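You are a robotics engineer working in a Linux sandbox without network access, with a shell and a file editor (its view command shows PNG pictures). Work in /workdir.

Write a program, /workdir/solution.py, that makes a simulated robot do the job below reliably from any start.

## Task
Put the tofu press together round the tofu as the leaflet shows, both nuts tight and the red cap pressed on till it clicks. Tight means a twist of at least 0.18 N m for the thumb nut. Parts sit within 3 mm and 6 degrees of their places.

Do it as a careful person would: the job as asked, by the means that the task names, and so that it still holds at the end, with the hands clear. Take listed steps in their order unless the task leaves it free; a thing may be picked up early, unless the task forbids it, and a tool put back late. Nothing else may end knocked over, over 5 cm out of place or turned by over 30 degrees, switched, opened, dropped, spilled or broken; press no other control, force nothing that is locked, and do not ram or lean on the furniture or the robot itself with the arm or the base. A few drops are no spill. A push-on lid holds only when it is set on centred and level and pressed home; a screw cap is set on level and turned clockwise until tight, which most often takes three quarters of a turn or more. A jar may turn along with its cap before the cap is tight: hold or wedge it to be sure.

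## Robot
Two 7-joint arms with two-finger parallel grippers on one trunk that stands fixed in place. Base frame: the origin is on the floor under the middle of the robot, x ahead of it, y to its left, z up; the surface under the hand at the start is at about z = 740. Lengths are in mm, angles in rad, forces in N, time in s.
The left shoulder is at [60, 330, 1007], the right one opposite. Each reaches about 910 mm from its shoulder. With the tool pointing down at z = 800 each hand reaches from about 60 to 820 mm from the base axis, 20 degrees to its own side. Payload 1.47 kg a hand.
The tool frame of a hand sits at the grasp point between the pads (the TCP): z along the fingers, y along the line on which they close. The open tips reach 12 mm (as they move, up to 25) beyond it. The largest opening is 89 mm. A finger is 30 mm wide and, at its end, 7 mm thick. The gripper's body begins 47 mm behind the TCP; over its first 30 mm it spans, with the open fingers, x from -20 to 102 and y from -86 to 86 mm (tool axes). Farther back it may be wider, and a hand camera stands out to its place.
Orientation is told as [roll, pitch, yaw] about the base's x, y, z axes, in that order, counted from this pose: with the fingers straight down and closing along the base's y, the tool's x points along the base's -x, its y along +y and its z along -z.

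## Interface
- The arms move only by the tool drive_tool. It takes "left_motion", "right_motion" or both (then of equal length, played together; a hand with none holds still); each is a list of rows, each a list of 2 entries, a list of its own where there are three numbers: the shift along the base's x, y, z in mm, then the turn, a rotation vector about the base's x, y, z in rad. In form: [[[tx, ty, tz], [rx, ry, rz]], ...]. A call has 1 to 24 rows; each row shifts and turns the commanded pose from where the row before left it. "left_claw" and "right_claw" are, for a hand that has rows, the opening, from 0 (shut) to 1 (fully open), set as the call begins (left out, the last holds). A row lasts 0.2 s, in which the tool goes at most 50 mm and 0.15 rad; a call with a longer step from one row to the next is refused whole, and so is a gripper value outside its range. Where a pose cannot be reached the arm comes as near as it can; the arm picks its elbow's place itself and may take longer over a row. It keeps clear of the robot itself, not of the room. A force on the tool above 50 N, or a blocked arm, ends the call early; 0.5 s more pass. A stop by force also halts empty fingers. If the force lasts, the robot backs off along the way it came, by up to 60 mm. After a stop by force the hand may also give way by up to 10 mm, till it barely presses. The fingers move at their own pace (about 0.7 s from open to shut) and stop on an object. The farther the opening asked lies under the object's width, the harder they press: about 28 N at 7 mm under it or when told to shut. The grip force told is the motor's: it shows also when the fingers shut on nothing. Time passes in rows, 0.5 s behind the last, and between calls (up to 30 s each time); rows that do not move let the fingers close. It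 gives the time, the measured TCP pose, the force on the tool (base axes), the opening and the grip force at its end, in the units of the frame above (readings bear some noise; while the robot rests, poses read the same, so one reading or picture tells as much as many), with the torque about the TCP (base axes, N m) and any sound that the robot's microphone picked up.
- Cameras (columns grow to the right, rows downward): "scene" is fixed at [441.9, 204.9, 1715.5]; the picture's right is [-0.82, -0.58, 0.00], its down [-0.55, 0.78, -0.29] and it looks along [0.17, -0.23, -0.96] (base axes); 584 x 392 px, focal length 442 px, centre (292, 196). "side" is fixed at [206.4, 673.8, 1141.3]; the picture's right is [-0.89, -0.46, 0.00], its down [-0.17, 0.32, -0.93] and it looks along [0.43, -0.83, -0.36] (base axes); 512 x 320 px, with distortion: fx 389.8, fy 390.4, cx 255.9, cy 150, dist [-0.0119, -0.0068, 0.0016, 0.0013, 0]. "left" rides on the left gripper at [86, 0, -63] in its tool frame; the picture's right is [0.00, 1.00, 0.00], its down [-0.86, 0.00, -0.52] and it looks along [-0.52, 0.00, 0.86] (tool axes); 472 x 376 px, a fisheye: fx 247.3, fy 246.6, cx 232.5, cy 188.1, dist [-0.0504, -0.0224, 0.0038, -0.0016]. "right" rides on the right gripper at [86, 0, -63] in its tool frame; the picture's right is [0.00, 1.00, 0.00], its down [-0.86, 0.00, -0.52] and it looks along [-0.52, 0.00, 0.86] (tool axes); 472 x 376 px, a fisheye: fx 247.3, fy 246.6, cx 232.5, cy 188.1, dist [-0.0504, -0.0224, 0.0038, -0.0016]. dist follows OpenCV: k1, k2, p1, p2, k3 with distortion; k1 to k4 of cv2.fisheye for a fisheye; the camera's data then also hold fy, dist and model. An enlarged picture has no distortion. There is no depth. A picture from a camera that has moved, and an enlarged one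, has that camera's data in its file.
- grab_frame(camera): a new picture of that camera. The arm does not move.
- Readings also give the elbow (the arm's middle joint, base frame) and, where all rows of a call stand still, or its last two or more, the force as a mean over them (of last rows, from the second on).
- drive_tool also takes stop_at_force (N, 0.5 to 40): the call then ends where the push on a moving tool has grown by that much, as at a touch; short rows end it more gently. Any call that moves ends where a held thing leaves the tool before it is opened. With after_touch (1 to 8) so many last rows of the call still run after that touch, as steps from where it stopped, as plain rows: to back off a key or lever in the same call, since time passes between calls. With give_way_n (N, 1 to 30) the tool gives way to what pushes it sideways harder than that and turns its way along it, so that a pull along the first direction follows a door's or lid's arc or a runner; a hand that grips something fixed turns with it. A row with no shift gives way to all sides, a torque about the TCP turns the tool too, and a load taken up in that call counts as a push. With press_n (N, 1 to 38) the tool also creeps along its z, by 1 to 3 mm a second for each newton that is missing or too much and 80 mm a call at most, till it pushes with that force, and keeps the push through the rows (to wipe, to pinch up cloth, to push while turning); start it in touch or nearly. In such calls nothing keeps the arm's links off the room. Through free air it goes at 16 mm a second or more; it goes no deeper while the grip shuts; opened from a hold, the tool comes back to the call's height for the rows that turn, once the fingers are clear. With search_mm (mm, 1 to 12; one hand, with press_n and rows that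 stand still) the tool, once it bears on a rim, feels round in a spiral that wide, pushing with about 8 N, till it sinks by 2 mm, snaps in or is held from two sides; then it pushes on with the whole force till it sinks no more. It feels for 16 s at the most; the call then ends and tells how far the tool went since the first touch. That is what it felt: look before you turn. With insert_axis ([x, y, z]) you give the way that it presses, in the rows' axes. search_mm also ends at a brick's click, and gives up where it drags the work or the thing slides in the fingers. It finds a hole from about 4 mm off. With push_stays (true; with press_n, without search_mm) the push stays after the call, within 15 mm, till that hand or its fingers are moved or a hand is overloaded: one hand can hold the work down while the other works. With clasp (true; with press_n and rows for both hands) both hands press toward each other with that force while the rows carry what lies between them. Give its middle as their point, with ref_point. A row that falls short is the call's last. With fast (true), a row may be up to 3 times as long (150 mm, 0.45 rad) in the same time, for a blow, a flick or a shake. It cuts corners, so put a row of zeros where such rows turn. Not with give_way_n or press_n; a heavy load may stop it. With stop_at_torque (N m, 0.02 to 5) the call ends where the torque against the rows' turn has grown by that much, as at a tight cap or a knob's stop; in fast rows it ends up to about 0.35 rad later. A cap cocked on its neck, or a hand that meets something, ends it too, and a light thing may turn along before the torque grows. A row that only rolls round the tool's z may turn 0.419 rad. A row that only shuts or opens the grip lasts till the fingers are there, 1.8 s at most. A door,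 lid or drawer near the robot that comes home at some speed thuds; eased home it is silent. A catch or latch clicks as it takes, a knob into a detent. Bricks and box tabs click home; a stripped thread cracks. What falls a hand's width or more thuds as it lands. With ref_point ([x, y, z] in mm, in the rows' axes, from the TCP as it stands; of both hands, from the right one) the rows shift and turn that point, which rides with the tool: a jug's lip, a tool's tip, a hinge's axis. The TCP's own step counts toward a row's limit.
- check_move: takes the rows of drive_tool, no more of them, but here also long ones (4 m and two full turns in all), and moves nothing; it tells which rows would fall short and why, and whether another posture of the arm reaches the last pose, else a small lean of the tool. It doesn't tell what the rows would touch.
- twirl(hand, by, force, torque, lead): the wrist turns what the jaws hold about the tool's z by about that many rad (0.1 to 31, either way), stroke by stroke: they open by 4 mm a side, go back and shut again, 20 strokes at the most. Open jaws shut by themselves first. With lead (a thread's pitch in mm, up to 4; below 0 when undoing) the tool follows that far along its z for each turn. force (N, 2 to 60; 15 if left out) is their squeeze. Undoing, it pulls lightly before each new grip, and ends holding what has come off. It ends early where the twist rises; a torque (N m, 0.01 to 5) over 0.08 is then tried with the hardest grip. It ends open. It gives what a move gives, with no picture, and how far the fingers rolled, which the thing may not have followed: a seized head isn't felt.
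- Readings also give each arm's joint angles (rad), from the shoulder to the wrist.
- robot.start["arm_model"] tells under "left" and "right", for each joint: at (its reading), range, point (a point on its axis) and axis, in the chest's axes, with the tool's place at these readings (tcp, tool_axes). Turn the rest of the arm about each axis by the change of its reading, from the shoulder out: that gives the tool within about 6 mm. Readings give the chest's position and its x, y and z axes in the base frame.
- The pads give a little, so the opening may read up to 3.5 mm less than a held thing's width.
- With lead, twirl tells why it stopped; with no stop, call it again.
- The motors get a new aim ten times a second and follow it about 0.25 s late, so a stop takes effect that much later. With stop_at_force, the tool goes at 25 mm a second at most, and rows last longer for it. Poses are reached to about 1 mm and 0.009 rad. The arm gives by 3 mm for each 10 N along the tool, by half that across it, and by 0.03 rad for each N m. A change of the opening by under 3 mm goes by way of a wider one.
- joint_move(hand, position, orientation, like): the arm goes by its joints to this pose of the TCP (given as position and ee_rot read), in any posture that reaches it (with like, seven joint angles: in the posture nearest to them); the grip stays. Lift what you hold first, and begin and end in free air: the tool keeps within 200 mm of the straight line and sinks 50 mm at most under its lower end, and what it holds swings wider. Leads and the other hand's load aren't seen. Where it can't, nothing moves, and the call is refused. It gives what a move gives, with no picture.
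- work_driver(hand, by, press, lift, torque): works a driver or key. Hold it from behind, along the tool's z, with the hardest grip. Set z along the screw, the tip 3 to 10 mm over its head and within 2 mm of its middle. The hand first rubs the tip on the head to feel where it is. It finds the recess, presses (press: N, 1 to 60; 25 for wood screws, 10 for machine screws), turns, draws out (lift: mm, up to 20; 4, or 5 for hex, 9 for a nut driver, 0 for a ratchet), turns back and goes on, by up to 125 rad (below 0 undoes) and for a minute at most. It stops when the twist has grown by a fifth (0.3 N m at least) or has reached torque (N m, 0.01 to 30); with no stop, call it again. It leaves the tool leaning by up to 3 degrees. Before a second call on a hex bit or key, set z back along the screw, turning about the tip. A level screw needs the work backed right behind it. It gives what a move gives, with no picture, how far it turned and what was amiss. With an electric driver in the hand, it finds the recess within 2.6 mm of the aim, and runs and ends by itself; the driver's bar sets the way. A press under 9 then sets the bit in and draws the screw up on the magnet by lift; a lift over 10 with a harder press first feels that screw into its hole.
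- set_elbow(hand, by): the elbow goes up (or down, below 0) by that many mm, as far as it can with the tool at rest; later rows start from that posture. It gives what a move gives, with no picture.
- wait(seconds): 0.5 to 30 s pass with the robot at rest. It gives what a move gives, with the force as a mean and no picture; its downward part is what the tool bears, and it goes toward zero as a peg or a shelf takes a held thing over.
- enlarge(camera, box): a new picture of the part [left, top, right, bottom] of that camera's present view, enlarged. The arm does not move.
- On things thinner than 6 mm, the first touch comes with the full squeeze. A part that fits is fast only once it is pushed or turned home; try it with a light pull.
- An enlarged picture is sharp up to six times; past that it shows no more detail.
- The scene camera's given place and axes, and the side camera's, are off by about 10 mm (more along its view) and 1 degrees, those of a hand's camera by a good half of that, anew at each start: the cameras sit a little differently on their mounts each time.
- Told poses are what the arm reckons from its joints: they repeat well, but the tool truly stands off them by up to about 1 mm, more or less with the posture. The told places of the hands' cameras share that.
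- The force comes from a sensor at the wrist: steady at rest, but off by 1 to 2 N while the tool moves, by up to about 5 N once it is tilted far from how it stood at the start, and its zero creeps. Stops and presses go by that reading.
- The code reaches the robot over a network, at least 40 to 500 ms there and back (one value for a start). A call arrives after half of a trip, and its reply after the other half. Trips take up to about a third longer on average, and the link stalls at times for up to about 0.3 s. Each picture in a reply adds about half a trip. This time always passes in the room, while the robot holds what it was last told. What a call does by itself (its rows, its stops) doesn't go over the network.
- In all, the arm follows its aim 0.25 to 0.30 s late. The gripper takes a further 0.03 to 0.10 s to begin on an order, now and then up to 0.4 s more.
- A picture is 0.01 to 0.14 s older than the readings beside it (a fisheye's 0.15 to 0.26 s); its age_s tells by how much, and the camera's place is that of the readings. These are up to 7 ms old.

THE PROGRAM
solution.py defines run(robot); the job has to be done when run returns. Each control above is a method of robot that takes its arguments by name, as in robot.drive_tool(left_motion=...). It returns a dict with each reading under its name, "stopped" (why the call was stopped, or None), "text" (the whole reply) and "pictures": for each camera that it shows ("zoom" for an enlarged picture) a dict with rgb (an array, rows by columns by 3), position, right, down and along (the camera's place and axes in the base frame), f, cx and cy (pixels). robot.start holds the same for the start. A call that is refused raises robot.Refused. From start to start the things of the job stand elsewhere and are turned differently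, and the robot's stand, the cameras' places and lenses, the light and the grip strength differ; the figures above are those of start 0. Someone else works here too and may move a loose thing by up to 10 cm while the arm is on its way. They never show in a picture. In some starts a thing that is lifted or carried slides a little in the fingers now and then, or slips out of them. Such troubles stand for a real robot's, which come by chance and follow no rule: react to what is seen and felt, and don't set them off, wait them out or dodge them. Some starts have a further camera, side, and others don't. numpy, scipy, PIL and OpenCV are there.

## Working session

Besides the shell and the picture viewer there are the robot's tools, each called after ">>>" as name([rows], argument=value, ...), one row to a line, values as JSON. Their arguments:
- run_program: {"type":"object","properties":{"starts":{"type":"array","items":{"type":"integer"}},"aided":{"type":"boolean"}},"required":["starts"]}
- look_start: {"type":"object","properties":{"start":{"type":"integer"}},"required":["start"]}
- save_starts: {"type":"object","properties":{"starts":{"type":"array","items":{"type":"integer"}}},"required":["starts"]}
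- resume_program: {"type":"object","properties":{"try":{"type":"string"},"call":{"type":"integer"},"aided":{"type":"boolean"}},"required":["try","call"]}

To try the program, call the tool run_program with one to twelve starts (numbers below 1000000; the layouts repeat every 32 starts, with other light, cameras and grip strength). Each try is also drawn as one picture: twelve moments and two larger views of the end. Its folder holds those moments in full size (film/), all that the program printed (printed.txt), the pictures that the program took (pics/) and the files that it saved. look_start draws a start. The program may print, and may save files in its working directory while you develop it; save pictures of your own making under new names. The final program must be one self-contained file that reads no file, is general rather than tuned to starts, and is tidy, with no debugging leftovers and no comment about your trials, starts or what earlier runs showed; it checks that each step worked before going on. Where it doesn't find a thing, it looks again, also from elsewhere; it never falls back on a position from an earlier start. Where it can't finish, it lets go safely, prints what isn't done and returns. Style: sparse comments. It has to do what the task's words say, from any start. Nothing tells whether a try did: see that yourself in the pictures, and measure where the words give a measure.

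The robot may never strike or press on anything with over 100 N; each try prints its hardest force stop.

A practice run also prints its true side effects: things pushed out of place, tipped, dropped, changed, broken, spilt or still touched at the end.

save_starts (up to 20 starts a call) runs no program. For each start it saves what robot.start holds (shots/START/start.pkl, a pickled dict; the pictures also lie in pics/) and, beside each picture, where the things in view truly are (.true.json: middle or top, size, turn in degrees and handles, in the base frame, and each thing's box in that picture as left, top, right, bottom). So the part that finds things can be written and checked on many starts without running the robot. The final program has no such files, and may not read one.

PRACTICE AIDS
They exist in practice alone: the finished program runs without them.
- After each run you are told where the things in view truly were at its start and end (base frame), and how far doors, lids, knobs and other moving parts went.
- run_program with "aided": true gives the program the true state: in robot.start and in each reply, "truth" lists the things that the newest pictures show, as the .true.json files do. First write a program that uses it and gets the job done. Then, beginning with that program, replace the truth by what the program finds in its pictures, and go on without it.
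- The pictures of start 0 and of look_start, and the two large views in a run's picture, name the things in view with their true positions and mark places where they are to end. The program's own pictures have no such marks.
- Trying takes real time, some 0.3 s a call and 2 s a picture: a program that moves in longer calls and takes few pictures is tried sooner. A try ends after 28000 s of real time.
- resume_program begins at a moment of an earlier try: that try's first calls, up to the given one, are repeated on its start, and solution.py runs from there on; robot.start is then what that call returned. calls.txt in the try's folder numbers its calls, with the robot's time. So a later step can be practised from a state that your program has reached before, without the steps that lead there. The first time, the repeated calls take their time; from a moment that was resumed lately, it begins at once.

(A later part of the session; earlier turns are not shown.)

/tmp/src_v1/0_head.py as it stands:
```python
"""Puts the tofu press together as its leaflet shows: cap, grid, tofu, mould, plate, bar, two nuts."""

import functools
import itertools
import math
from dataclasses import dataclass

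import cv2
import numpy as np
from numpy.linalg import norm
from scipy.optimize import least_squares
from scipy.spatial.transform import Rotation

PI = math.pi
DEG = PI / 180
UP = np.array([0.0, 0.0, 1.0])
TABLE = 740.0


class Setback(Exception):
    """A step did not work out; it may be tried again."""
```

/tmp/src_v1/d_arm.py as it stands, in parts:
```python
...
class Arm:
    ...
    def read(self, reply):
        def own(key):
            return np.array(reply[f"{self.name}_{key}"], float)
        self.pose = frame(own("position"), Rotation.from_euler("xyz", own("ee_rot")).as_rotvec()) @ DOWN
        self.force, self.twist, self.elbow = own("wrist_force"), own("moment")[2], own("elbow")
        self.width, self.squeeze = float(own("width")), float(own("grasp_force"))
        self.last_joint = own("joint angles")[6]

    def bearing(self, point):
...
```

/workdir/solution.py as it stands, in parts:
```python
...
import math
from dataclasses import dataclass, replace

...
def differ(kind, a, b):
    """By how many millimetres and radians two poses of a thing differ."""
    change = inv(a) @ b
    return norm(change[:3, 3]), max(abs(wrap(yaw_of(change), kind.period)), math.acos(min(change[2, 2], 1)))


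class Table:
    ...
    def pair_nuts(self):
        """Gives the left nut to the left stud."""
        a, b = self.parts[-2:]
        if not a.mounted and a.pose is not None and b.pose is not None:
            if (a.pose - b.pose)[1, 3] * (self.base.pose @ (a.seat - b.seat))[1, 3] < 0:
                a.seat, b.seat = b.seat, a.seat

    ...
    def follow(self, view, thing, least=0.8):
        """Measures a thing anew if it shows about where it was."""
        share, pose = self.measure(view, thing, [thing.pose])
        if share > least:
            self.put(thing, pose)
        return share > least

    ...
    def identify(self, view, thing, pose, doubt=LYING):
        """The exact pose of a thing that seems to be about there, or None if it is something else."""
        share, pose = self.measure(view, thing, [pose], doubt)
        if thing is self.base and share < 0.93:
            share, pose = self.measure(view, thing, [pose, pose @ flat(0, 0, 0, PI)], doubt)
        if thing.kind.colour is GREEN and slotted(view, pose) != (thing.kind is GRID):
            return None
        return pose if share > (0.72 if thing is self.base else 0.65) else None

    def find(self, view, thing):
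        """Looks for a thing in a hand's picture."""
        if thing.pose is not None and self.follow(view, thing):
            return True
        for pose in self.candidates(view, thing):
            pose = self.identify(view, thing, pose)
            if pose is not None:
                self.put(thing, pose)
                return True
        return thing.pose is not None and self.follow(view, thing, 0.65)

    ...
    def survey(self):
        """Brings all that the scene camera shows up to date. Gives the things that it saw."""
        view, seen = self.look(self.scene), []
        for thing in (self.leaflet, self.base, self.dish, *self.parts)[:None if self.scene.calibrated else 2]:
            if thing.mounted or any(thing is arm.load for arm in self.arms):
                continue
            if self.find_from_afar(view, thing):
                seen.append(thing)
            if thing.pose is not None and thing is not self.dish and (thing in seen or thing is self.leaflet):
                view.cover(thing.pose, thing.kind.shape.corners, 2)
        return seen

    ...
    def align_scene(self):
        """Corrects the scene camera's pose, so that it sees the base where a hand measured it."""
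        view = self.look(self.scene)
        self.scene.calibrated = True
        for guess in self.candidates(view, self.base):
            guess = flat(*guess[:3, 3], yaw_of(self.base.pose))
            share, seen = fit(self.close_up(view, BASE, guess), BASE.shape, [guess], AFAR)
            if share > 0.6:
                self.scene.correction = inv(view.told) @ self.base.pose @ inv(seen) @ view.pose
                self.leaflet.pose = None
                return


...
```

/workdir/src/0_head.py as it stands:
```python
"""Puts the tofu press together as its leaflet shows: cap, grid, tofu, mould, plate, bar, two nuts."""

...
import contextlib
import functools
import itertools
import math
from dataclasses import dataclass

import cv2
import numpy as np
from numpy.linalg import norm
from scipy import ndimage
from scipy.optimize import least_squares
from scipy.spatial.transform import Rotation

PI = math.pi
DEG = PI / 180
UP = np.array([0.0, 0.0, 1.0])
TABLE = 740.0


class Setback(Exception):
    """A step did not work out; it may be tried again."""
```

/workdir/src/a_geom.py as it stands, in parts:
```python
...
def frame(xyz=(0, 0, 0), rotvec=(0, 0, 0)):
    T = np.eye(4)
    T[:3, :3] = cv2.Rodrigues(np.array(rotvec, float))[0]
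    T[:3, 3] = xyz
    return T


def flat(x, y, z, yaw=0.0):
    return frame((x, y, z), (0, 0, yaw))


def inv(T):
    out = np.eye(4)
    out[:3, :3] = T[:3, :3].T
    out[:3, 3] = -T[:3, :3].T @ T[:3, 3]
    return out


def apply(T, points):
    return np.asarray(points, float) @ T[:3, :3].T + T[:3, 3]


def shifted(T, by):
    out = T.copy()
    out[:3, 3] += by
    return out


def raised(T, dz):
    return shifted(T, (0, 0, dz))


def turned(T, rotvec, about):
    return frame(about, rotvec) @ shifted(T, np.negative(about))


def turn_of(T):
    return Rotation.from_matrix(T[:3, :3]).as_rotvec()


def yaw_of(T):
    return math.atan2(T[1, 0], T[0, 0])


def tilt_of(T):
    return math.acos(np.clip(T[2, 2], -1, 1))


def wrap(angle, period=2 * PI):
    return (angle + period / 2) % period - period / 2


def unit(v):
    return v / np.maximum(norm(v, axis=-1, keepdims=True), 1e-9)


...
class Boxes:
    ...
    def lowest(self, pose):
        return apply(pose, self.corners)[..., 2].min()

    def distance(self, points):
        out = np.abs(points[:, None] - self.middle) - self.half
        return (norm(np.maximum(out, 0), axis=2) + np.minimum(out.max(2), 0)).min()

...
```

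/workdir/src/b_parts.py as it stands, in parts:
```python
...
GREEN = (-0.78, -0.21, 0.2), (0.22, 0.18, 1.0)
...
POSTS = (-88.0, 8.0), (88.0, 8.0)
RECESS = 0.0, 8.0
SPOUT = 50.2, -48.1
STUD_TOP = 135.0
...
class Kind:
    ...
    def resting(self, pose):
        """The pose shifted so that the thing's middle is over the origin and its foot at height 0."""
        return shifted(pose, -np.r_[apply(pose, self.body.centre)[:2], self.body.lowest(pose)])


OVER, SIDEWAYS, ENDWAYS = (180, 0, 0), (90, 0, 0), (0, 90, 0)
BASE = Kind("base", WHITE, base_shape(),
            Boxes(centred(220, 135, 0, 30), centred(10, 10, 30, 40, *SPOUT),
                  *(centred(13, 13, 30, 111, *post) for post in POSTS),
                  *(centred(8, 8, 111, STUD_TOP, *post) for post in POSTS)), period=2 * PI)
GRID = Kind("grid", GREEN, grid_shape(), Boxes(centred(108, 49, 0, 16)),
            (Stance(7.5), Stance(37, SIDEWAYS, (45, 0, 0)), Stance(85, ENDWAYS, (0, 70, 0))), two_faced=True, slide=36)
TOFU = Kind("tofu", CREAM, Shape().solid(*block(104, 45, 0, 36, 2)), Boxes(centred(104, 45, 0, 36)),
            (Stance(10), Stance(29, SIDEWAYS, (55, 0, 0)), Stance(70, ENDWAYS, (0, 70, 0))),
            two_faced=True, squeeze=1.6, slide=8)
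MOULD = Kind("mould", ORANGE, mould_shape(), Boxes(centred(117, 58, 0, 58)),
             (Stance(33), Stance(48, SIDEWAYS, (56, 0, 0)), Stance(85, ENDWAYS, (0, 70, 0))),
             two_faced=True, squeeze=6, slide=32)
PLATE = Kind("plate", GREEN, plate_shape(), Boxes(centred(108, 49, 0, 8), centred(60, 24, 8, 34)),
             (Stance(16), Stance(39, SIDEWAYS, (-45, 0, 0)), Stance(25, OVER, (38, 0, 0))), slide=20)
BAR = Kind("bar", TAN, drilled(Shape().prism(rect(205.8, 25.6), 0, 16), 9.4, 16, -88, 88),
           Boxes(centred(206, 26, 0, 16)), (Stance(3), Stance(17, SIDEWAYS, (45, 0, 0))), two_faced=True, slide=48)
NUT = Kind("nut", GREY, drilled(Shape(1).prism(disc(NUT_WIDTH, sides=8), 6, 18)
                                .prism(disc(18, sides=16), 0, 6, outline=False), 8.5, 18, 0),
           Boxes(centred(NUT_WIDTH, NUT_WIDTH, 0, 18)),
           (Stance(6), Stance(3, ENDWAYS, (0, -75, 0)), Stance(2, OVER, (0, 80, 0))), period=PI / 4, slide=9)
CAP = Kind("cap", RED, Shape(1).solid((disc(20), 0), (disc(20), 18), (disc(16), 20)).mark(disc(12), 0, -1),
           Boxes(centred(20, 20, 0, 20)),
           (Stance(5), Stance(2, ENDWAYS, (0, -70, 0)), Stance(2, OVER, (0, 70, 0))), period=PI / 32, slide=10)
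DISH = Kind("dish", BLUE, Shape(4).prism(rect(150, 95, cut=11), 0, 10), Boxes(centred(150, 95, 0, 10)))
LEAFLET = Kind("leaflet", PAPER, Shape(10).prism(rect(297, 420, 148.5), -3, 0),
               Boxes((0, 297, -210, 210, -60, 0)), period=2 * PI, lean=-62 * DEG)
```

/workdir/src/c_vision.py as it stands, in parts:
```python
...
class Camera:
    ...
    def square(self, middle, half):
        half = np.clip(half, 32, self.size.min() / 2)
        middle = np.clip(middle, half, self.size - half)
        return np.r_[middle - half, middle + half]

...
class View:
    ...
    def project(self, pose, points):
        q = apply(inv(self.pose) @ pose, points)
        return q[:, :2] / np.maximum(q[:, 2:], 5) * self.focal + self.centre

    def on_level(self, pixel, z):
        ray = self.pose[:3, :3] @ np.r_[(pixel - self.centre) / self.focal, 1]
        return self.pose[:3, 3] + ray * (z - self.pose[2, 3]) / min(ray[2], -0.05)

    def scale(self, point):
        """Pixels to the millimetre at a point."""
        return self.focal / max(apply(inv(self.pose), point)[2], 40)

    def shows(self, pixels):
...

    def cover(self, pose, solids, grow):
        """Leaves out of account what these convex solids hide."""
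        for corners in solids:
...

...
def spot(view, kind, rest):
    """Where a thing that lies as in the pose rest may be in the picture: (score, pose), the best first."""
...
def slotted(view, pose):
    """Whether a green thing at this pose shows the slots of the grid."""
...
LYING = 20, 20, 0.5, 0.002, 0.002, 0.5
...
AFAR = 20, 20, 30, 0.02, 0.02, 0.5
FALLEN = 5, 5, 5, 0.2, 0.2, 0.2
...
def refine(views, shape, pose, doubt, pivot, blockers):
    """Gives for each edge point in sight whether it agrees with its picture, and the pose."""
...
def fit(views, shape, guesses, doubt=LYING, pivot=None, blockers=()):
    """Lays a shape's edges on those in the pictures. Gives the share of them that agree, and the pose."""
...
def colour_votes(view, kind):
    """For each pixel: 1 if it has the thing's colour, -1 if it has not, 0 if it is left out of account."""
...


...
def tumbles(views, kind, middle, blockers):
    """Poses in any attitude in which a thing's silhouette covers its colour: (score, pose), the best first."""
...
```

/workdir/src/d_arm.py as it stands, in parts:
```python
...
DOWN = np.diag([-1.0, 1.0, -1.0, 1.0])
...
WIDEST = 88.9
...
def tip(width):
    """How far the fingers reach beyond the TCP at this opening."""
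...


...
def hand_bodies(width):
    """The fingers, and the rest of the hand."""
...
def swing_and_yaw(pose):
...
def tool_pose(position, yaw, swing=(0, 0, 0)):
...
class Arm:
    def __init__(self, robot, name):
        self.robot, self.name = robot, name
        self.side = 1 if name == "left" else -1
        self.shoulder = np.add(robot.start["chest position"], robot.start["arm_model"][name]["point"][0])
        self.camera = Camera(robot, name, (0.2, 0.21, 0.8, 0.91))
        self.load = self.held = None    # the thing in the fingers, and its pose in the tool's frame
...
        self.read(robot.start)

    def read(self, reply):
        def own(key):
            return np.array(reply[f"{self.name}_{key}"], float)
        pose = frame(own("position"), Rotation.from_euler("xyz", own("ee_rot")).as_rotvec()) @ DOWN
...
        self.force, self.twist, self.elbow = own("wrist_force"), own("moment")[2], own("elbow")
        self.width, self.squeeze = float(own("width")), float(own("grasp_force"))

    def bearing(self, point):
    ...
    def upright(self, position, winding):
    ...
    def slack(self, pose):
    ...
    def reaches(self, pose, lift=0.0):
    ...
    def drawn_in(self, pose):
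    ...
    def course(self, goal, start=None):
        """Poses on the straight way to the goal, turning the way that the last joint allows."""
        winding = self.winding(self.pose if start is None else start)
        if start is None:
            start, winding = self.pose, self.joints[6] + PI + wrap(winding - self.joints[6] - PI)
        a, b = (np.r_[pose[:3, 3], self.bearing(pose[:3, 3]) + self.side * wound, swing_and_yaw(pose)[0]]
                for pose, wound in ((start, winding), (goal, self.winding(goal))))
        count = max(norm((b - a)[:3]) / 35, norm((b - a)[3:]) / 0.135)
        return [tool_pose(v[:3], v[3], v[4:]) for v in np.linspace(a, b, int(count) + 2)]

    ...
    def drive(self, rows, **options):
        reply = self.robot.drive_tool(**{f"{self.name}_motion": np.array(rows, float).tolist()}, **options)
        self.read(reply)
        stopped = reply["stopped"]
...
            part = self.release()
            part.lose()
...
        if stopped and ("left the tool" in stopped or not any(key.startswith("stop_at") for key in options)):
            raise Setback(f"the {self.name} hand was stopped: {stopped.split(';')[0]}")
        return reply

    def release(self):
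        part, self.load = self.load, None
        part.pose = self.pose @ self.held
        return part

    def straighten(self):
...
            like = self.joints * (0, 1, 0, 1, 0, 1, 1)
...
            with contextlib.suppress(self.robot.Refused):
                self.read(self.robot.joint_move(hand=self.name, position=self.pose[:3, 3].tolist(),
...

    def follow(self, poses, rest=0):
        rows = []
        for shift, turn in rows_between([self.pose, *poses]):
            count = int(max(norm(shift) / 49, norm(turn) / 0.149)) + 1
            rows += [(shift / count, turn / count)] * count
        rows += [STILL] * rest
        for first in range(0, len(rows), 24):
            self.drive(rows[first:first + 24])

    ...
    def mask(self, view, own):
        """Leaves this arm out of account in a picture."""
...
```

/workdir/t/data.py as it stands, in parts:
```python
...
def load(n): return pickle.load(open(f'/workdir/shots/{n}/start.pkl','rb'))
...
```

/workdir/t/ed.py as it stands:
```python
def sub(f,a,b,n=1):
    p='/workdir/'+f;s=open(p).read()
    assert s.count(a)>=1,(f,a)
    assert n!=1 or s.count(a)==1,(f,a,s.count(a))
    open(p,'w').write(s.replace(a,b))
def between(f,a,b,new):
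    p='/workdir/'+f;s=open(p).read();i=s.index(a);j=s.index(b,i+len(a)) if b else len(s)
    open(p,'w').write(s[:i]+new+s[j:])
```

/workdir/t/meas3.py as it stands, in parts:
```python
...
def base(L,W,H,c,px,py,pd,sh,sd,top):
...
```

```bash
cd /workdir; cat > /tmp/p3.py <<'E'
exec(open('/workdir/t/ed.py').read())
F='src/d_arm.py'
sub(F,'''        self.load = self.held = None    # the thing in the fingers, and its pose in the tool's frame
        self.read(robot.start)
''','''        self.load = self.held = None    # the thing in the fingers, and its pose in the tool's frame
        self.grasp = self.pose = None
        self.read(robot.start)
''')
sub(F,'''        self.pose = frame(own("position"), Rotation.from_euler("xyz", own("ee_rot")).as_rotvec()) @ DOWN
''','''        pose = frame(own("position"), Rotation.from_euler("xyz", own("ee_rot")).as_rotvec()) @ DOWN
        if self.pose is not None:
            self.camera.mount = pose @ inv(self.pose) @ self.camera.mount
        self.pose, self.joints = pose, own("joint angles")
''')
sub(F,'''        self.last_joint = own("joint angles")[6]
''','')
sub(F,'self.last_joint','self.joints[6]',0)
sub(F,'''        stopped = reply["stopped"]
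''','''        stopped = reply["stopped"]
        if self.load and self.squeeze < 1:
            part = self.release()
            part.lose()
            raise Setback(f"the {part.kind.name} has slipped out of the {self.name} hand")
''')
sub(F,'''    def follow(self, poses, rest=0):''','''    def release(self):
        part, self.load = self.load, None
        part.pose = self.pose @ self.held
        return part

    def straighten(self):
        """Brings the elbow back over the line from shoulder to wrist, where the joints have most travel left."""
        if abs(self.joints[2]) > 0.3:
            like = self.joints * (0, 1, 0, 1, 0, 1, 1)
            like[:2] = -self.side * self.bearing(self.pose[:3, 3]), -abs(like[1])
            angles = Rotation.from_rotvec(turn_of(self.pose @ DOWN)).as_euler("xyz")
            with contextlib.suppress(self.robot.Refused):
                self.read(self.robot.joint_move(hand=self.name, position=self.pose[:3, 3].tolist(),
                                                orientation=angles.tolist(), like=like.tolist()))

    def follow(self, poses, rest=0):''')
sub('src/0_head.py','import functools','import collections\nimport contextlib\nimport functools')
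sub('src/0_head.py','dataclass, replace','dataclass')
E
python3 /tmp/p3.py
cat > src/e_table.py <<'E'


# ---------------------------------------------------------------- what lies where

@dataclass(eq=False)
class Thing:
    kind: Kind
    seat: np.ndarray = None     # its place on the base
    entry: float = 0.0          # how far over that place it may first touch
    pose: np.ndarray = None
    lost_at: np.ndarray = None
    mounted: bool = False
    fast: bool = False          # it has clicked, or is screwed tight

    def lose(self):
        self.lost_at, self.pose, self.mounted = apply(self.pose, self.kind.body.centre), None, False

    def lies_plainly(self):
        """Whether it lies upright on the table, for all that is known."""
        if self.pose is None:
            return self.lost_at is None
        return tilt_of(self.pose) < 0.06 + abs(self.kind.lean) and self.pose[2, 3] < TABLE + 8


def differ(kind, a, b):
    """By how many millimetres and radians two poses of a thing differ."""
    change = inv(a) @ b
    return norm(change[:3, 3]), max(abs(wrap(yaw_of(change), kind.period)) * (kind.period >= PI), tilt_of(change))


class Table:
    def __init__(self, robot):
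        self.arms = Arm(robot, "left"), Arm(robot, "right")
        self.scene = Camera(robot, "scene")
        self.leaflet, self.base, self.dish = Thing(LEAFLET), Thing(BASE), Thing(DISH)
        self.parts = [Thing(kind, flat(*place, height), entry) for kind, place, height, entry in (
            (CAP, SPOUT, 30, 10), (GRID, RECESS, 24, 6), (TOFU, RECESS, 40, 0), (MOULD, RECESS, 30, 46),
            (PLATE, RECESS, 76, 12), (BAR, RECESS, 111, 24), (NUT, POSTS[0], 127, 8), (NUT, POSTS[1], 127, 8))]

    def standing(self, *without):
        without += tuple(arm.load for arm in self.arms)
        return [thing for thing in (self.leaflet, self.base, self.dish, *self.parts)
                if thing.pose is not None and thing not in without]

    def on_base(self):
        return [part for part in self.standing(self.leaflet, self.base, self.dish)
                if part.kind.body.lowest(part.pose) > TABLE + 20
                and norm(apply(inv(self.base.pose) @ part.pose, part.kind.body.centre)[:2] / (115, 72), np.inf) < 1]

    def on_seat(self, part):
        """Whether a part sits in its place; a cap or a nut may still have to be made fast."""
        seat = self.base.pose @ part.seat
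        rise = np.clip(part.pose[2, 3] - seat[2, 3], 0, part.entry * (part.kind in (CAP, NUT)))
        shift, turn = differ(part.kind, raised(seat, rise), part.pose)
        return shift < 2.4 and turn < 4 * DEG

    def put(self, thing, pose):
        if thing is self.base and thing.pose is not None:
            for part in self.on_base():
                part.pose = pose @ inv(thing.pose) @ part.pose
        thing.pose, thing.lost_at = pose, None

    def pair_nuts(self):
        """Gives the left nut to the left stud."""
        a, b = self.parts[-2:]
        if all(nut.pose is not None and nut.lies_plainly() for nut in (a, b)):
            if (a.pose - b.pose)[1, 3] * (self.base.pose @ (a.seat - b.seat))[1, 3] < 0:
                a.seat, b.seat = b.seat, a.seat

    def gap(self, body, pose, *without):
        return min((thing.kind.body.gap(body, inv(thing.pose) @ pose) for thing in self.standing(*without)), default=99)

    def neighbours(self, part, within):
        gaps = {other: other.kind.body.gap(part.kind.body, inv(other.pose) @ part.pose) for other in self.standing(part)}
        return sorted((other for other in gaps if gaps[other] < within), key=gaps.get)

    def room(self, arm, pose, width, *without):
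        """Free space round hand and forearm. The fingers get by with a third as much."""
        fingers, rest = hand_bodies(round(width))
        if fingers.lowest(pose) < TABLE + 1:
            return 0
        wrist = arm.wrist(pose)
        forearm = wrist + np.outer((0, 70, 140), unit(arm.shoulder - wrist))
        return min(3 * self.gap(fingers, pose, *without), self.gap(rest, pose, *without),
                   rest.lowest(pose) - TABLE, wrist[2] - 70 - TABLE,
                   *(t.kind.body.distance(apply(inv(t.pose), forearm)) - 70 for t in self.standing(*without)))

    def skyline(self, cell, margin):
        """A map of how high things stand, indexed by x / cell and (y + 1000) / cell."""
        heights = np.zeros((2000 // cell,) * 2, np.float32)
        boxes = [box for thing in self.standing() for box in apply(thing.pose, thing.kind.body.corners)]
        for box in sorted(boxes, key=lambda box: box[:, 2].max()):
            outline = ((box[:, 1::-1] + (1000, 0)) / cell).round().astype(np.int32)
            cv2.fillConvexPoly(heights, cv2.convexHull(outline), box[:, 2].max() - TABLE)
        return cv2.dilate(heights, cv2.getStructuringElement(cv2.MORPH_ELLIPSE, (2 * margin // cell + 1,) * 2))

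    def look(self, camera, box=None):
        view = camera.look(box)
        for arm in self.arms:
            arm.mask(view, own=arm.camera is camera)
        return view

    def blockers(self, thing, guess=None):
        """(shape, pose) of all that may hide a thing. What is on the base goes along with a guess at its pose."""
        riding = self.on_base() if thing is self.base and thing.pose is not None else []
        return ([(other.kind.shape, guess @ inv(thing.pose) @ other.pose if other in riding else other.pose)
                 for other in self.standing(thing, self.dish, self.leaflet)]
                + [(arm.load.kind.shape, arm.pose @ arm.held) for arm in self.arms if arm.load])

    def measure(self, views, thing, guesses, doubt=LYING):
        return fit(views, thing.kind.shape, guesses, doubt, blockers=self.blockers(thing, guesses[0]))

    def follow(self, view, thing, least=0.8):
        """Measures a thing anew if it shows about where it was."""
        share, pose = self.measure([view], thing, [thing.pose])
        if share > least:
            self.put(thing, pose)
        return share > least

    def candidates(self, view, thing):
        taken = [other.pose for other in self.standing(thing) if other.kind.colour is thing.kind.colour]
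        poses = []
        for score, pose in spot(view, thing.kind, frame((0, 0, TABLE), (0, thing.kind.lean, 0))):
            if score > 0.4 and all(norm((pose - other)[:2, 3]) > 25 for other in poses + taken):
                poses.append(pose)
        if self.dish.pose is not None and thing in self.parts:
            poses = [raised(p, 4 * (DISH.body.distance(apply(inv(self.dish.pose), [p[:3, 3]])) < 3)) for p in poses]
        return poses[:3]

    def identify(self, view, thing, pose, doubt=LYING):
        """The exact pose of a thing that seems to be about there, or None if it is something else."""
        share, pose = self.measure([view], thing, [pose], doubt)
        if thing is self.base and share < 0.93:
            share, pose = max((self.measure([view], thing, [pose @ flat(0, 0, 0, turn)], doubt) for turn in (0, PI)),
                              key=lambda item: item[0])
        if thing.kind.colour is GREEN and slotted(view, pose) != (thing.kind is GRID):
            return None
        return pose if share > (0.72 if thing is self.base else 0.65) else None

    def find(self, view, thing):
        """Looks for a thing in a hand's picture."""
        if thing.pose is not None and self.follow(view, thing):
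            return True
        for pose in self.candidates(view, thing) if thing.lies_plainly() else []:
            pose = self.identify(view, thing, pose)
            if pose is not None:
                self.put(thing, pose)
                return True
        return thing.pose is not None and self.follow(view, thing, 0.65)

    def close_up(self, view, kind, pose):
        pixels = view.project(pose, np.vstack(kind.shape.corners))
        box = self.scene.square((pixels.min(0) + pixels.max(0)) / 2, 0.6 * np.ptp(pixels, axis=0).max())
        return self.look(self.scene, box)

    def survey(self):
        """Brings all that the scene camera shows up to date. Gives the things that it saw."""
        view, seen = self.look(self.scene), []
        for thing in (self.leaflet, self.base, self.dish, *self.parts)[:None if self.scene.calibrated else 2]:
            if thing.mounted or any(thing is arm.load for arm in self.arms):
                continue
            if thing.lies_plainly() and self.find_from_afar(view, thing):
                seen.append(thing)
            if thing.pose is not None and thing is not self.dish and (thing in seen or thing is self.leaflet):
                view.cover(thing.pose, thing.kind.shape.corners, 2)
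        return seen

    def find_from_afar(self, view, thing):
        guesses = self.candidates(view, thing)
        for guess in guesses if thing.pose is not None else []:
            turn = wrap(yaw_of(guess) - yaw_of(thing.pose), PI)
            if norm((guess - thing.pose)[:2, 3]) < 14 and (abs(turn) < 0.15 or thing.kind.period < PI):
                return True
        if thing.pose is not None and view.shows(view.project(thing.pose, thing.kind.body.points)).mean() < 0.8:
            return False
        for guess in guesses:
            if thing in (self.leaflet, self.dish):
                pose = fit([view], thing.kind.shape, [guess])[1]
            else:
                pose = self.identify(self.close_up(view, thing.kind, guess), thing, guess, AFAR)
                if pose is None:
                    continue
                pose = flat(*view.on_level(view.project(pose, [(0, 0, 0)])[0], guess[2, 3]), yaw_of(pose))
            self.put(thing, pose)
            return True
        return False

    def align_scene(self):
        """Corrects the scene camera's pose, so that it sees the base where a hand measured it."""
        view = self.look(self.scene)
        self.scene.calibrated = True
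        for guess in self.candidates(view, self.base):
            guess = flat(*guess[:3, 3], yaw_of(self.base.pose))
            share, seen = fit([self.close_up(view, BASE, guess)], BASE.shape, [guess], AFAR)
            if share > 0.6:
                self.scene.correction = inv(view.mount) @ self.base.pose @ inv(seen) @ view.mount
                self.leaflet.pose = None
                return

    def without_lookalikes(self, views, part):
        """The views, with the other things that could pass for this part left out of account."""
        views = list(views)
        for view, other in itertools.product(views, self.standing(part)):
            if other is self.leaflet or other.kind.colour is part.kind.colour and (other.fast or not other.mounted):
                view.cover(other.pose, other.kind.shape.corners, 2)
            elif other is self.base and part.kind is NUT:
                view.cover(other.pose, BASE.shape.corners[1:], 1)
        return views

    def patches(self, view, part):
        """Places where a picture shows a patch that could be this part, however it lies; the likeliest first."""
        view, = self.without_lookalikes([view], part)
        blobs = cv2.morphologyEx((colour_votes(view, part.kind) > 0).astype(np.uint8), cv2.MORPH_OPEN, np.ones((2, 2)))
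        _, _, stats, middles = cv2.connectedComponentsWithStats(blobs)
        face, found = np.ptp(part.kind.body.points, axis=0)[:2].prod(), []
        for area, middle in zip(stats[1:, 4], middles[1:]):
            place = view.on_level(middle, TABLE + 20)
            size = area / view.scale(place) ** 2 / face
            if 0.12 < size < 2.5 and 220 < place[0] < 1000 and abs(place[1]) < 650:
                found.append((abs(math.log(size)) + (0 if part.lost_at is None else norm(place - part.lost_at) / 120), place))
        return [place for _, place in sorted(found, key=lambda item: item[0])][:3]

    def make_out(self, views, part, middle):
        """Finds how a part lies, whichever way up, from close views of it. Tells whether that worked."""
        kind, blockers, found = part.kind, self.blockers(part), []
        views = self.without_lookalikes(views, part)
        guesses = [pose for score, pose in tumbles(views, kind, middle, blockers) if score > 0.3]
        twists = (PI, 0, 0), (PI / 2, 0, 0), (-PI / 2, 0, 0), (0, 0, kind.period / 2)
        guesses += [pose @ turned(np.eye(4), twist, kind.body.centre) for pose in guesses[:3] for twist in twists]
        for guess in guesses:
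            agree, pose = refine(views, kind.shape, guess, FALLEN, frame(apply(guess, kind.body.centre)), blockers)
            if agree.mean() > 0.6:
                found.append((agree.sum() - (~agree).sum(), pose))
        if found:
            self.put(part, self.settled(part, max(found, key=lambda item: item[0])[1]))
        return bool(found)

    def settled(self, part, pose):
        """A measured pose, made level if it nearly is."""
        stance, pose = part.kind.stance(pose)
        up = (pose @ frame(rotvec=-np.radians(stance.turn)))[:3, 2]
        if up[2] > math.cos(0.02 + 1.5 / part.kind.body.radius):
            pose = turned(pose, np.cross(up, UP), apply(pose, part.kind.body.centre))
            gap = part.kind.body.lowest(pose) - TABLE
            pose = raised(pose, -gap * (gap < 2.5))
        return pose
E
```

```text
(no output)
```

```bash
cd /workdir; wc -l src/*.py; grep -n "def \|^class " src/c_vision.py src/d_arm.py src/e_table.py | cut -c1-120; ls -la src
```

```text
   26 src/0_head.py
  164 src/a_geom.py
  129 src/b_parts.py
  308 src/c_vision.py
  190 src/d_arm.py
  246 src/e_table.py
  152 src/f_plan.py
  316 src/g_job.py
 1531 total
src/c_vision.py:5:def tones(image):
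src/c_vision.py:10:def usual_tone(tone, near, spread):
src/c_vision.py:15:def told_pose(picture):
src/c_vision.py:20:class Camera:
src/c_vision.py:21:    def __init__(self, robot, name, box=(0, 0, 1, 1)):
src/c_vision.py:31:    def square(self, middle, half):
src/c_vision.py:36:    def fisheye_box(self, place, radius):
src/c_vision.py:41:    def look(self, box=None):
src/c_vision.py:46:class View:
src/c_vision.py:49:    def __init__(self, picture, camera):
src/c_vision.py:60:    def project(self, pose, points):
src/c_vision.py:64:    def on_level(self, pixel, z):
src/c_vision.py:68:    def scale(self, point):
src/c_vision.py:72:    def shows(self, pixels):
src/c_vision.py:75:    def cover(self, pose, solids, grow):
src/c_vision.py:83:    def likeness(self, colour):
src/c_vision.py:87:def sample(image, pixels, how=cv2.INTER_CUBIC):
src/c_vision.py:91:def match(view, alike, kind, pose, turns, reach):
src/c_vision.py:117:def spot(view, kind, rest):
src/c_vision.py:143:def slotted(view, pose):
src/c_vision.py:152:def edge_offsets(view, shape, pose, reach, blockers=()):
src/c_vision.py:181:def slopes(pose, points, across):
src/c_vision.py:187:def solve(rows, offsets, doubt, so_far, noise):
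src/c_vision.py:206:def refine(views, shape, pose, doubt, pivot, blockers):
src/c_vision.py:220:def fit(views, shape, guesses, doubt=LYING, pivot=None, blockers=()):
src/c_vision.py:236:def fit_camera(sightings):
src/c_vision.py:238:    def unpack(x):
src/c_vision.py:241:    def misses(x):
src/c_vision.py:253:def colour_votes(view, kind):
src/c_vision.py:258:def gather(views, kind, near):
src/c_vision.py:271:def tumbles(views, kind, middle, blockers):
src/c_vision.py:288:    def rated(pose):
src/c_vision.py:298:    def best(items, count):
src/d_arm.py:11:def tip(width):
src/d_arm.py:17:def hand_bodies(width):
src/d_arm.py:29:def swing_and_yaw(pose):
src/d_arm.py:35:def tool_pose(position, yaw, swing=(0, 0, 0)):
src/d_arm.py:39:def rows_between(poses):
src/d_arm.py:43:class Arm:
src/d_arm.py:44:    def __init__(self, robot, name):
src/d_arm.py:53:    def read(self, reply):
src/d_arm.py:54:        def own(key):
src/d_arm.py:63:    def bearing(self, point):
src/d_arm.py:66:    def winding(self, pose):
src/d_arm.py:70:    def upright(self, position, winding):
src/d_arm.py:73:    def wrist(self, pose):
src/d_arm.py:78:    def slack(self, pose):
src/d_arm.py:81:    def reaches(self, pose, lift=0.0):
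src/d_arm.py:84:    def drawn_in(self, pose):
src/d_arm.py:91:    def course(self, goal, start=None):
src/d_arm.py:101:    def can_pass(self, *poses):
src/d_arm.py:111:    def drive(self, rows, **options):
src/d_arm.py:123:    def release(self):
src/d_arm.py:128:    def straighten(self):
src/d_arm.py:138:    def follow(self, poses, rest=0):
src/d_arm.py:147:    def settle(self, goal, steps):
src/d_arm.py:157:    def feel(self, shift, force, step=1.0):
src/d_arm.py:166:    def stroke(self, way=1):
src/d_arm.py:170:    def spin(self, angle, lead=0.0, **options):
src/d_arm.py:176:    def grip(self, width):
src/d_arm.py:179:    def rise(self, height):
src/d_arm.py:182:    def mask(self, view, own):
src/e_table.py:6:class Thing:
src/e_table.py:15:    def lose(self):
src/e_table.py:18:    def lies_plainly(self):
src/e_table.py:25:def differ(kind, a, b):
src/e_table.py:31:class Table:
src/e_table.py:32:    def __init__(self, robot):
src/e_table.py:40:    def standing(self, *without):
src/e_table.py:45:    def on_base(self):
src/e_table.py:50:    def on_seat(self, part):
src/e_table.py:57:    def put(self, thing, pose):
src/e_table.py:63:    def pair_nuts(self):
src/e_table.py:70:    def gap(self, body, pose, *without):
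src/e_table.py:73:    def neighbours(self, part, within):
src/e_table.py:77:    def room(self, arm, pose, width, *without):
src/e_table.py:88:    def skyline(self, cell, margin):
src/e_table.py:97:    def look(self, camera, box=None):
src/e_table.py:103:    def blockers(self, thing, guess=None):
src/e_table.py:110:    def measure(self, views, thing, guesses, doubt=LYING):
src/e_table.py:113:    def follow(self, view, thing, least=0.8):
src/e_table.py:120:    def candidates(self, view, thing):
src/e_table.py:130:    def identify(self, view, thing, pose, doubt=LYING):
src/e_table.py:140:    def find(self, view, thing):
src/e_table.py:151:    def close_up(self, view, kind, pose):
src/e_table.py:156:    def survey(self):
src/e_table.py:168:    def find_from_afar(self, view, thing):
src/e_table.py:188:    def align_scene(self):
src/e_table.py:200:    def without_lookalikes(self, views, part):
src/e_table.py:210:    def patches(self, view, part):
src/e_table.py:223:    def make_out(self, views, part, middle):
src/e_table.py:238:    def settled(self, part, pose):
total 100
drwxr-xr-x 2 agent agent  4096 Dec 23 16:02 .
drwxr-xr-x 8 agent agent  4096 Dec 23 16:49 ..
-rw-r--r-- 1 agent agent   556 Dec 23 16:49 0_head.py
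-rw-r--r-- 1 agent agent  5876 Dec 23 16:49 a_geom.py
-rw-r--r-- 1 agent agent  6002 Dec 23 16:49 b_parts.py
-rw-r--r-- 1 agent agent 15660 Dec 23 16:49 c_vision.py
-rw-r--r-- 1 agent agent  8788 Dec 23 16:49 d_arm.py
-rw-r--r-- 1 agent agent 13124 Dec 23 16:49 e_table.py
-rw-r--r-- 1 agent agent  8691 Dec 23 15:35 f_plan.py
-rw-r--r-- 1 agent agent 13856 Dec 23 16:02 g_job.py
```

```bash
cd /workdir; cat > src/f_plan.py <<'E'


# ---------------------------------------------------------------- planning

LIFT = 25.0
CRUISE = TABLE + 185


@dataclass(eq=False)
class Grasp:
    cost: float
    hold: np.ndarray    # the tool in the part's frame
    shut: np.ndarray    # the same, once the fingers have turned the part square
    width: float
    opening: float
    depth: float        # how far the fingers go in from clear over the part
    tilt: float
    square: bool        # the pads lie flat on the part
    rest: np.ndarray    # how the part is put down on the table
    tips: bool          # whether that tips it over


def lets_go(tool, width):
    """Whether the hand can open at this pose over a table at height 0."""
    return (tool[2, 2] < -0.55 and hand_bodies(round(width + 12))[1].lowest(tool) > 12
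            and all(hand_bodies(round(w))[0].lowest(tool) > 1.5 for w in (width, width + 12)))


@functools.lru_cache(None)
def grasps(kind, stance):
    """Ways to take a part, the plainest first. A leaning hand reaches farther."""
    lying = kind.resting(frame(rotvec=np.radians(stance.turn)))
    small, tumbled = kind.period < PI, stance.tip is not None
    all_round = small and abs(lying[2, 2]) > 0.5
    signs = (1, -1)[:tumbled * (1 + (kind.two_faced or stance.turn == OVER))]
    tipped = [kind.resting(frame(rotvec=sign * np.radians(stance.tip)) @ lying) for sign in signs]
    slants = np.array([0] if small else [0, -1, 1, -2, 2])
    styles = [(roll, skew, 18, 0) for roll in slants * 7.5 * DEG for skew in slants[:1 if tumbled else 5] * 12 * DEG]
    styles += [(0, 0, 7, 0), (0, 0, 7, 1)][:2 - small]
    found = []
    for turn in np.arange(0, 6.28, max(kind.period, PI / 8) if all_round else PI / 2):
        posed = lying if all_round else flat(0, 0, 0, turn) @ lying
        spun = flat(0, 0, 0, turn * all_round)
        *others, box = sorted(apply(posed, kind.body.corners), key=lambda box: box[:, 2].max())
        (length, width, _), middle, top = np.ptp(box, axis=0), box.mean(0), box[:, 2].max()
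        if width > 70:
            continue
        ledge = max([0] + [other[:, 2].max() for other in others if other[:, 2].max() < stance.grip])
        for slide, tilt, (roll, skew, spare, shallow) in itertools.product(
                np.linspace(-1, 1, 5) * min(kind.slide, length / 2), np.arange(-30, 51, 5 if small else 10) * DEG, styles):
            rise, end, sin, cos = abs(math.sin(roll)), tip(width), math.sin(tilt), math.cos(tilt)
            opening = min(width + spare + 32 * abs(math.sin(skew)) + (top - stance.grip) * rise, WIDEST)
            low = max(stance.grip, shallow * (top - 7), ledge + 1.5 + (opening / 2 + 7) * rise - (end - tip(opening)) * cos)
            back = end * sin if tumbled else math.copysign(max(0, end * abs(sin) - 16 * cos + 2), tilt)
            hand = frame(rotvec=(roll, 0, 0)) @ tool_pose((-back, 0, (low - top) / 2 + end * cos + 16 * abs(sin)),
                                                          PI, (0, -tilt, 0))
            hold, shut = (inv(posed) @ flat(middle[0] + slide, middle[1], (top + low) / 2, s) @ hand for s in (skew, 0))
            aside, _, ahead = apply(inv(shut), kind.body.centre) * small
            if low + width / 2 * rise > top - 3 or abs(aside) > 11 or ahead > end + 1:
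                continue
            rest = next((pose for pose in tipped if lets_go(pose @ shut, width)), lying)
            cost = (max(abs(tilt), tilt_of(rest @ shut @ DOWN)) + (3 - 2.5 * tumbled) * abs(roll) + 4 * abs(skew)
                    + abs(slide) / 80 + (18 - spare) / 50 + 0.4 * shallow + max(0, ahead - end + 3) / 15
                    + 1.5 * (tumbled and rest is lying))
            found.append(Grasp(cost, spun @ hold, spun @ shut, width, opening, (top - low + 7) / cos, tilt,
                               roll == skew == 0, rest @ inv(spun), rest is not lying))
    return sorted(found, key=lambda grasp: grasp.cost)


class Planner:
    def __init__(self, table):
        self.table = table

    def strain(self, arm, pose, width, part, lift=LIFT):
        """How awkward a pose is; infinite if it is out of reach or too tight."""
        room = self.table.room(arm, pose, width, part) if pose[2, 2] < -0.5 and arm.reaches(pose, lift) else 0
        return math.inf if room < 8 else max(0, 20 - room) / 20 + max(0, 15 - arm.slack(pose)) / 100

    def picks(self, part, to_seat):
        """(arm, grasp, seat) for taking a part, the best first; the seat is turned to suit the grasp."""
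        kind, options, best = part.kind, [], math.inf
        stance, steepest = kind.stance(part.pose)[0], {NUT: 0.0, CAP: 0.4}.get(kind, 0.6)
        for grasp, arm in itertools.product(grasps(kind, stance), self.table.arms):
            if grasp.cost > best + 0.4:
                break
            if to_seat and (stance.tip or not grasp.square or abs(grasp.tilt) > steepest):
                continue
            pick = part.pose @ grasp.hold
            cost = grasp.cost + self.strain(arm, pick, grasp.opening, part)
            if (cost == math.inf or kind.body.gap(hand_bodies(round(grasp.opening))[1], grasp.hold) < 6
                    or self.table.room(arm, pick @ frame((0, 0, -grasp.depth)), grasp.opening, part) < 8):
                continue
            cost += 0.06 * abs(arm.winding(pick) - arm.winding(arm.pose)) + norm((pick - arm.pose)[:2, 3]) / 1500
            for turn in np.arange(0, 6.28, max(kind.period, PI / 4)) if to_seat else [0]:
                seat, extra = part.seat @ flat(0, 0, 0, turn), 0
                if to_seat:
                    place = self.table.base.pose @ seat @ grasp.hold
                    extra = self.strain(arm, raised(place, 6), grasp.width + 12, part, part.entry + 18)
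                    extra += 0.05 * abs(arm.winding(place) - arm.winding(pick))
                    if kind is NUT and abs(arm.winding(place) - 3.05 - 2.25 * arm.side) > 0.4:
                        continue
                if extra < math.inf:
                    options.append((cost + extra, arm, grasp, seat if to_seat else None))
                    best = min(best, cost + extra)
        return [option[1:] for option in sorted(options, key=lambda option: option[0])]

    def free_places(self, arm, avoid=()):
        """Tool poses that lay the held part on a free spot of the table, handy for both arms."""
        body, grasp, tool = arm.load.kind.body, arm.grasp, arm.grasp.rest @ inv(arm.held)
        here, home = arm.pose[:2, 3], self.table.base.pose[:2, 3]
        yaw = swing_and_yaw(arm.pose)[1] - swing_and_yaw(tool)[1]

        def detour(spot):
            handy = min(other.slack(other.upright((*spot, TABLE + 60), PI)) for other in self.table.arms)
            return norm(spot - here) + 0.5 * norm(spot - home) + 500 * (handy < 20)

        spots = sorted(np.mgrid[340 + 64 * grasp.tips:661:32, -320:321:32].reshape(2, -1).T, key=detour)
        for margin, place, turn in itertools.product((40, 22), spots, sorted(np.arange(-6, 6) * PI / 6, key=abs)):
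            spot = flat(*place, TABLE, yaw + turn)
            pose = spot @ grasp.rest
            gap = min([self.table.gap(body, pose)] + [BASE.body.gap(body, inv(base) @ pose) for base in avoid])
            if (gap > margin * (1 + 0.6 * grasp.tips)
                    and self.strain(arm, spot @ tool, arm.width + 12, arm.load) < 0.2 + 0.4 * grasp.tips):
                yield spot @ tool

    def outlook(self, arm, place, winding):
        """A free pose from which the hand's camera sees a place."""
        pose = arm.drawn_in(arm.upright((*place[:2], TABLE + 200), winding) @ frame((40, 0, 0)))
        while self.table.room(arm, pose, arm.width) < 20 or norm((pose[:3, 3] - arm.shoulder)[:2]) < 200:
            pose = arm.drawn_in(shifted(pose, (math.copysign(10, 450 - pose[0, 3]), 0, 4)))
        return pose

    def low_course(self, arm, goal):
        """The course from which a load would fall least far: round what stands between rather than over it."""
        cell = 5
        skyline, outline = self.table.skyline(cell, 18), apply(arm.held, arm.load.kind.body.points)

        def risk(course):
            cells = ((np.array([apply(pose, outline)[:, :2] for pose in course]) + (0, 1000)) / cell).round().astype(int)
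            heights = skyline[cells[..., 0], cells[..., 1]].max(1)
            steps = norm(np.diff(cells, axis=0), axis=2).mean(1)
            return (12 + np.maximum(heights[:-1], heights[1:])) @ steps + 10 * heights.max()

        courses = [arm.course(goal)]
        for heading in yaw_of(self.table.base.pose) + np.arange(8) * PI / 4:
            gate = shifted(goal, apply(flat(0, 0, 0, heading), (130, 0, 0)))
            straight = arm.course(gate)
            for swerve in (0, -70, 70, -140, 140):
                via = shifted(straight[len(straight) // 2], swerve * unit(np.cross(UP, (gate - arm.pose)[:3, 3])))
                if all(arm.reaches(p) and p[0, 3] > 340 and abs(p[1, 3]) < 420 for p in (via, gate)):
                    courses.append(arm.course(via) + arm.course(gate, via)[1:] + arm.course(goal, gate)[1:])
        return min(courses, key=risk)

    def way(self, arm, goal):
        """Poses that lead to the goal clear of all that stands between. A load stays as low as it can."""
        course = self.low_course(arm, goal) if arm.load else arm.course(goal)
        lowest = min(arm.pose[2, 3], goal[2, 3])
        if not arm.load and len(course) > 3:
            lowest = max(lowest, CRUISE)

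        def at(pose, z):
            return arm.drawn_in(raised(pose, z - pose[2, 3]))

        def free(pose):
            if arm.load:
                body, placed = arm.load.kind.body, pose @ arm.held
                if min(self.table.gap(body, placed), body.lowest(placed) - TABLE) < 14:
                    return False
            return self.table.room(arm, pose, arm.width) > 20

        levels = np.arange(lowest, TABLE + 340, 10)
        heights = [next((z for z in levels if free(at(pose, z))), TABLE + 340) for pose in course[:-1]]
        heights = np.array([max(arm.pose[2, 3], heights[0]), *heights[1:], goal[2, 3]])
        heights = np.minimum(np.maximum.accumulate(heights), np.maximum.accumulate(heights[::-1])[::-1])
        heights = [heights[max(i - 1, 0):i + 2].max() for i in range(len(course))]
        return ([at(arm.pose, z) for z in np.arange(arm.pose[2, 3] + 40, heights[0], 40)]
                + [at(pose, z) for pose, z in zip(course, heights)]
                + [at(goal, z) for z in np.arange(goal[2, 3] + 40, heights[-1], 40)[::-1]] + [goal])

    def workable(self, base, spare=0.0):
        """Whether an upright hand gets over each stud, and the base is well on the table."""
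        return apply(base, BASE.body.points)[:, 0].min() > 300 and all(
            max(arm.slack(arm.upright(apply(base, (*post, STUD_TOP + 55)), PI)) for arm in self.table.arms) > spare
            for post in POSTS)

    def pulls(self, wedged):
        """(parts in the way, post, shift, poses passed) for drawing the base within reach and off a wedged part."""
        base, options = self.table.base, []
        around = self.table.standing(base, *self.table.on_base())

        def gap(pose, thing):
            return BASE.body.gap(thing.kind.body, inv(pose) @ thing.pose)

        for post, heading in itertools.product(POSTS, np.arange(0, 6.28, PI / 12)):
            step, trailing, passed = 10 * np.array([math.cos(heading), math.sin(heading), 0]), base.pose, []
            for count in range(1, 26):
                # The base moves somewhere between going straight and trailing freely behind its post.
                held = apply(trailing, (*post, 0))
                lever = held - trailing[:3, 3]
                trailing = shifted(turned(trailing, np.cross(lever, step) / (lever @ lever + 90 ** 2), held), step)
                passed += [shifted(base.pose, count * step), trailing]
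                if all(self.workable(pose, 8) and (not wedged or gap(pose, wedged) > 35) for pose in passed[-2:]):
                    in_way = [thing for thing in around
                              if min(gap(pose, thing) for pose in passed) < min(18, gap(base.pose, thing) - 3)]
                    if all(thing in self.table.parts and thing is not wedged for thing in in_way):
                        cost = 10 * count + 200 * len(in_way) + 150 * differ(BASE, base.pose, trailing)[1]
                        options.append((cost, in_way, post, count * step, passed))
                    break
        return [option[1:] for option in sorted(options, key=lambda option: option[0])]

    def post_holds(self, post, shift):
        """(arm, tool pose) for taking a post of the base under its thread."""
        base = self.table.base
        for tilt, arm, winding in itertools.product(np.arange(0, 51, 10) * DEG, self.table.arms,
                                                    PI + np.array([0, 0.4, -0.4, 0.8, -0.8, 1.6, -1.6])):
            point = apply(base.pose, (*post, 100))
            pose = arm.upright(point, winding) @ frame(rotvec=(0, tilt, 0)) @ frame((0, 0, -14))
            if (BASE.body.gap(hand_bodies(36)[1], inv(base.pose) @ pose) > 8 and self.strain(arm, pose, 36, base, 50) < 0.3
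                    and arm.reaches(shifted(pose, shift), 50)
                    and self.table.room(arm, shifted(pose, shift), 36, base, *self.table.on_base()) > 14):
                yield arm, pose
E
```

```text
(no output)
```

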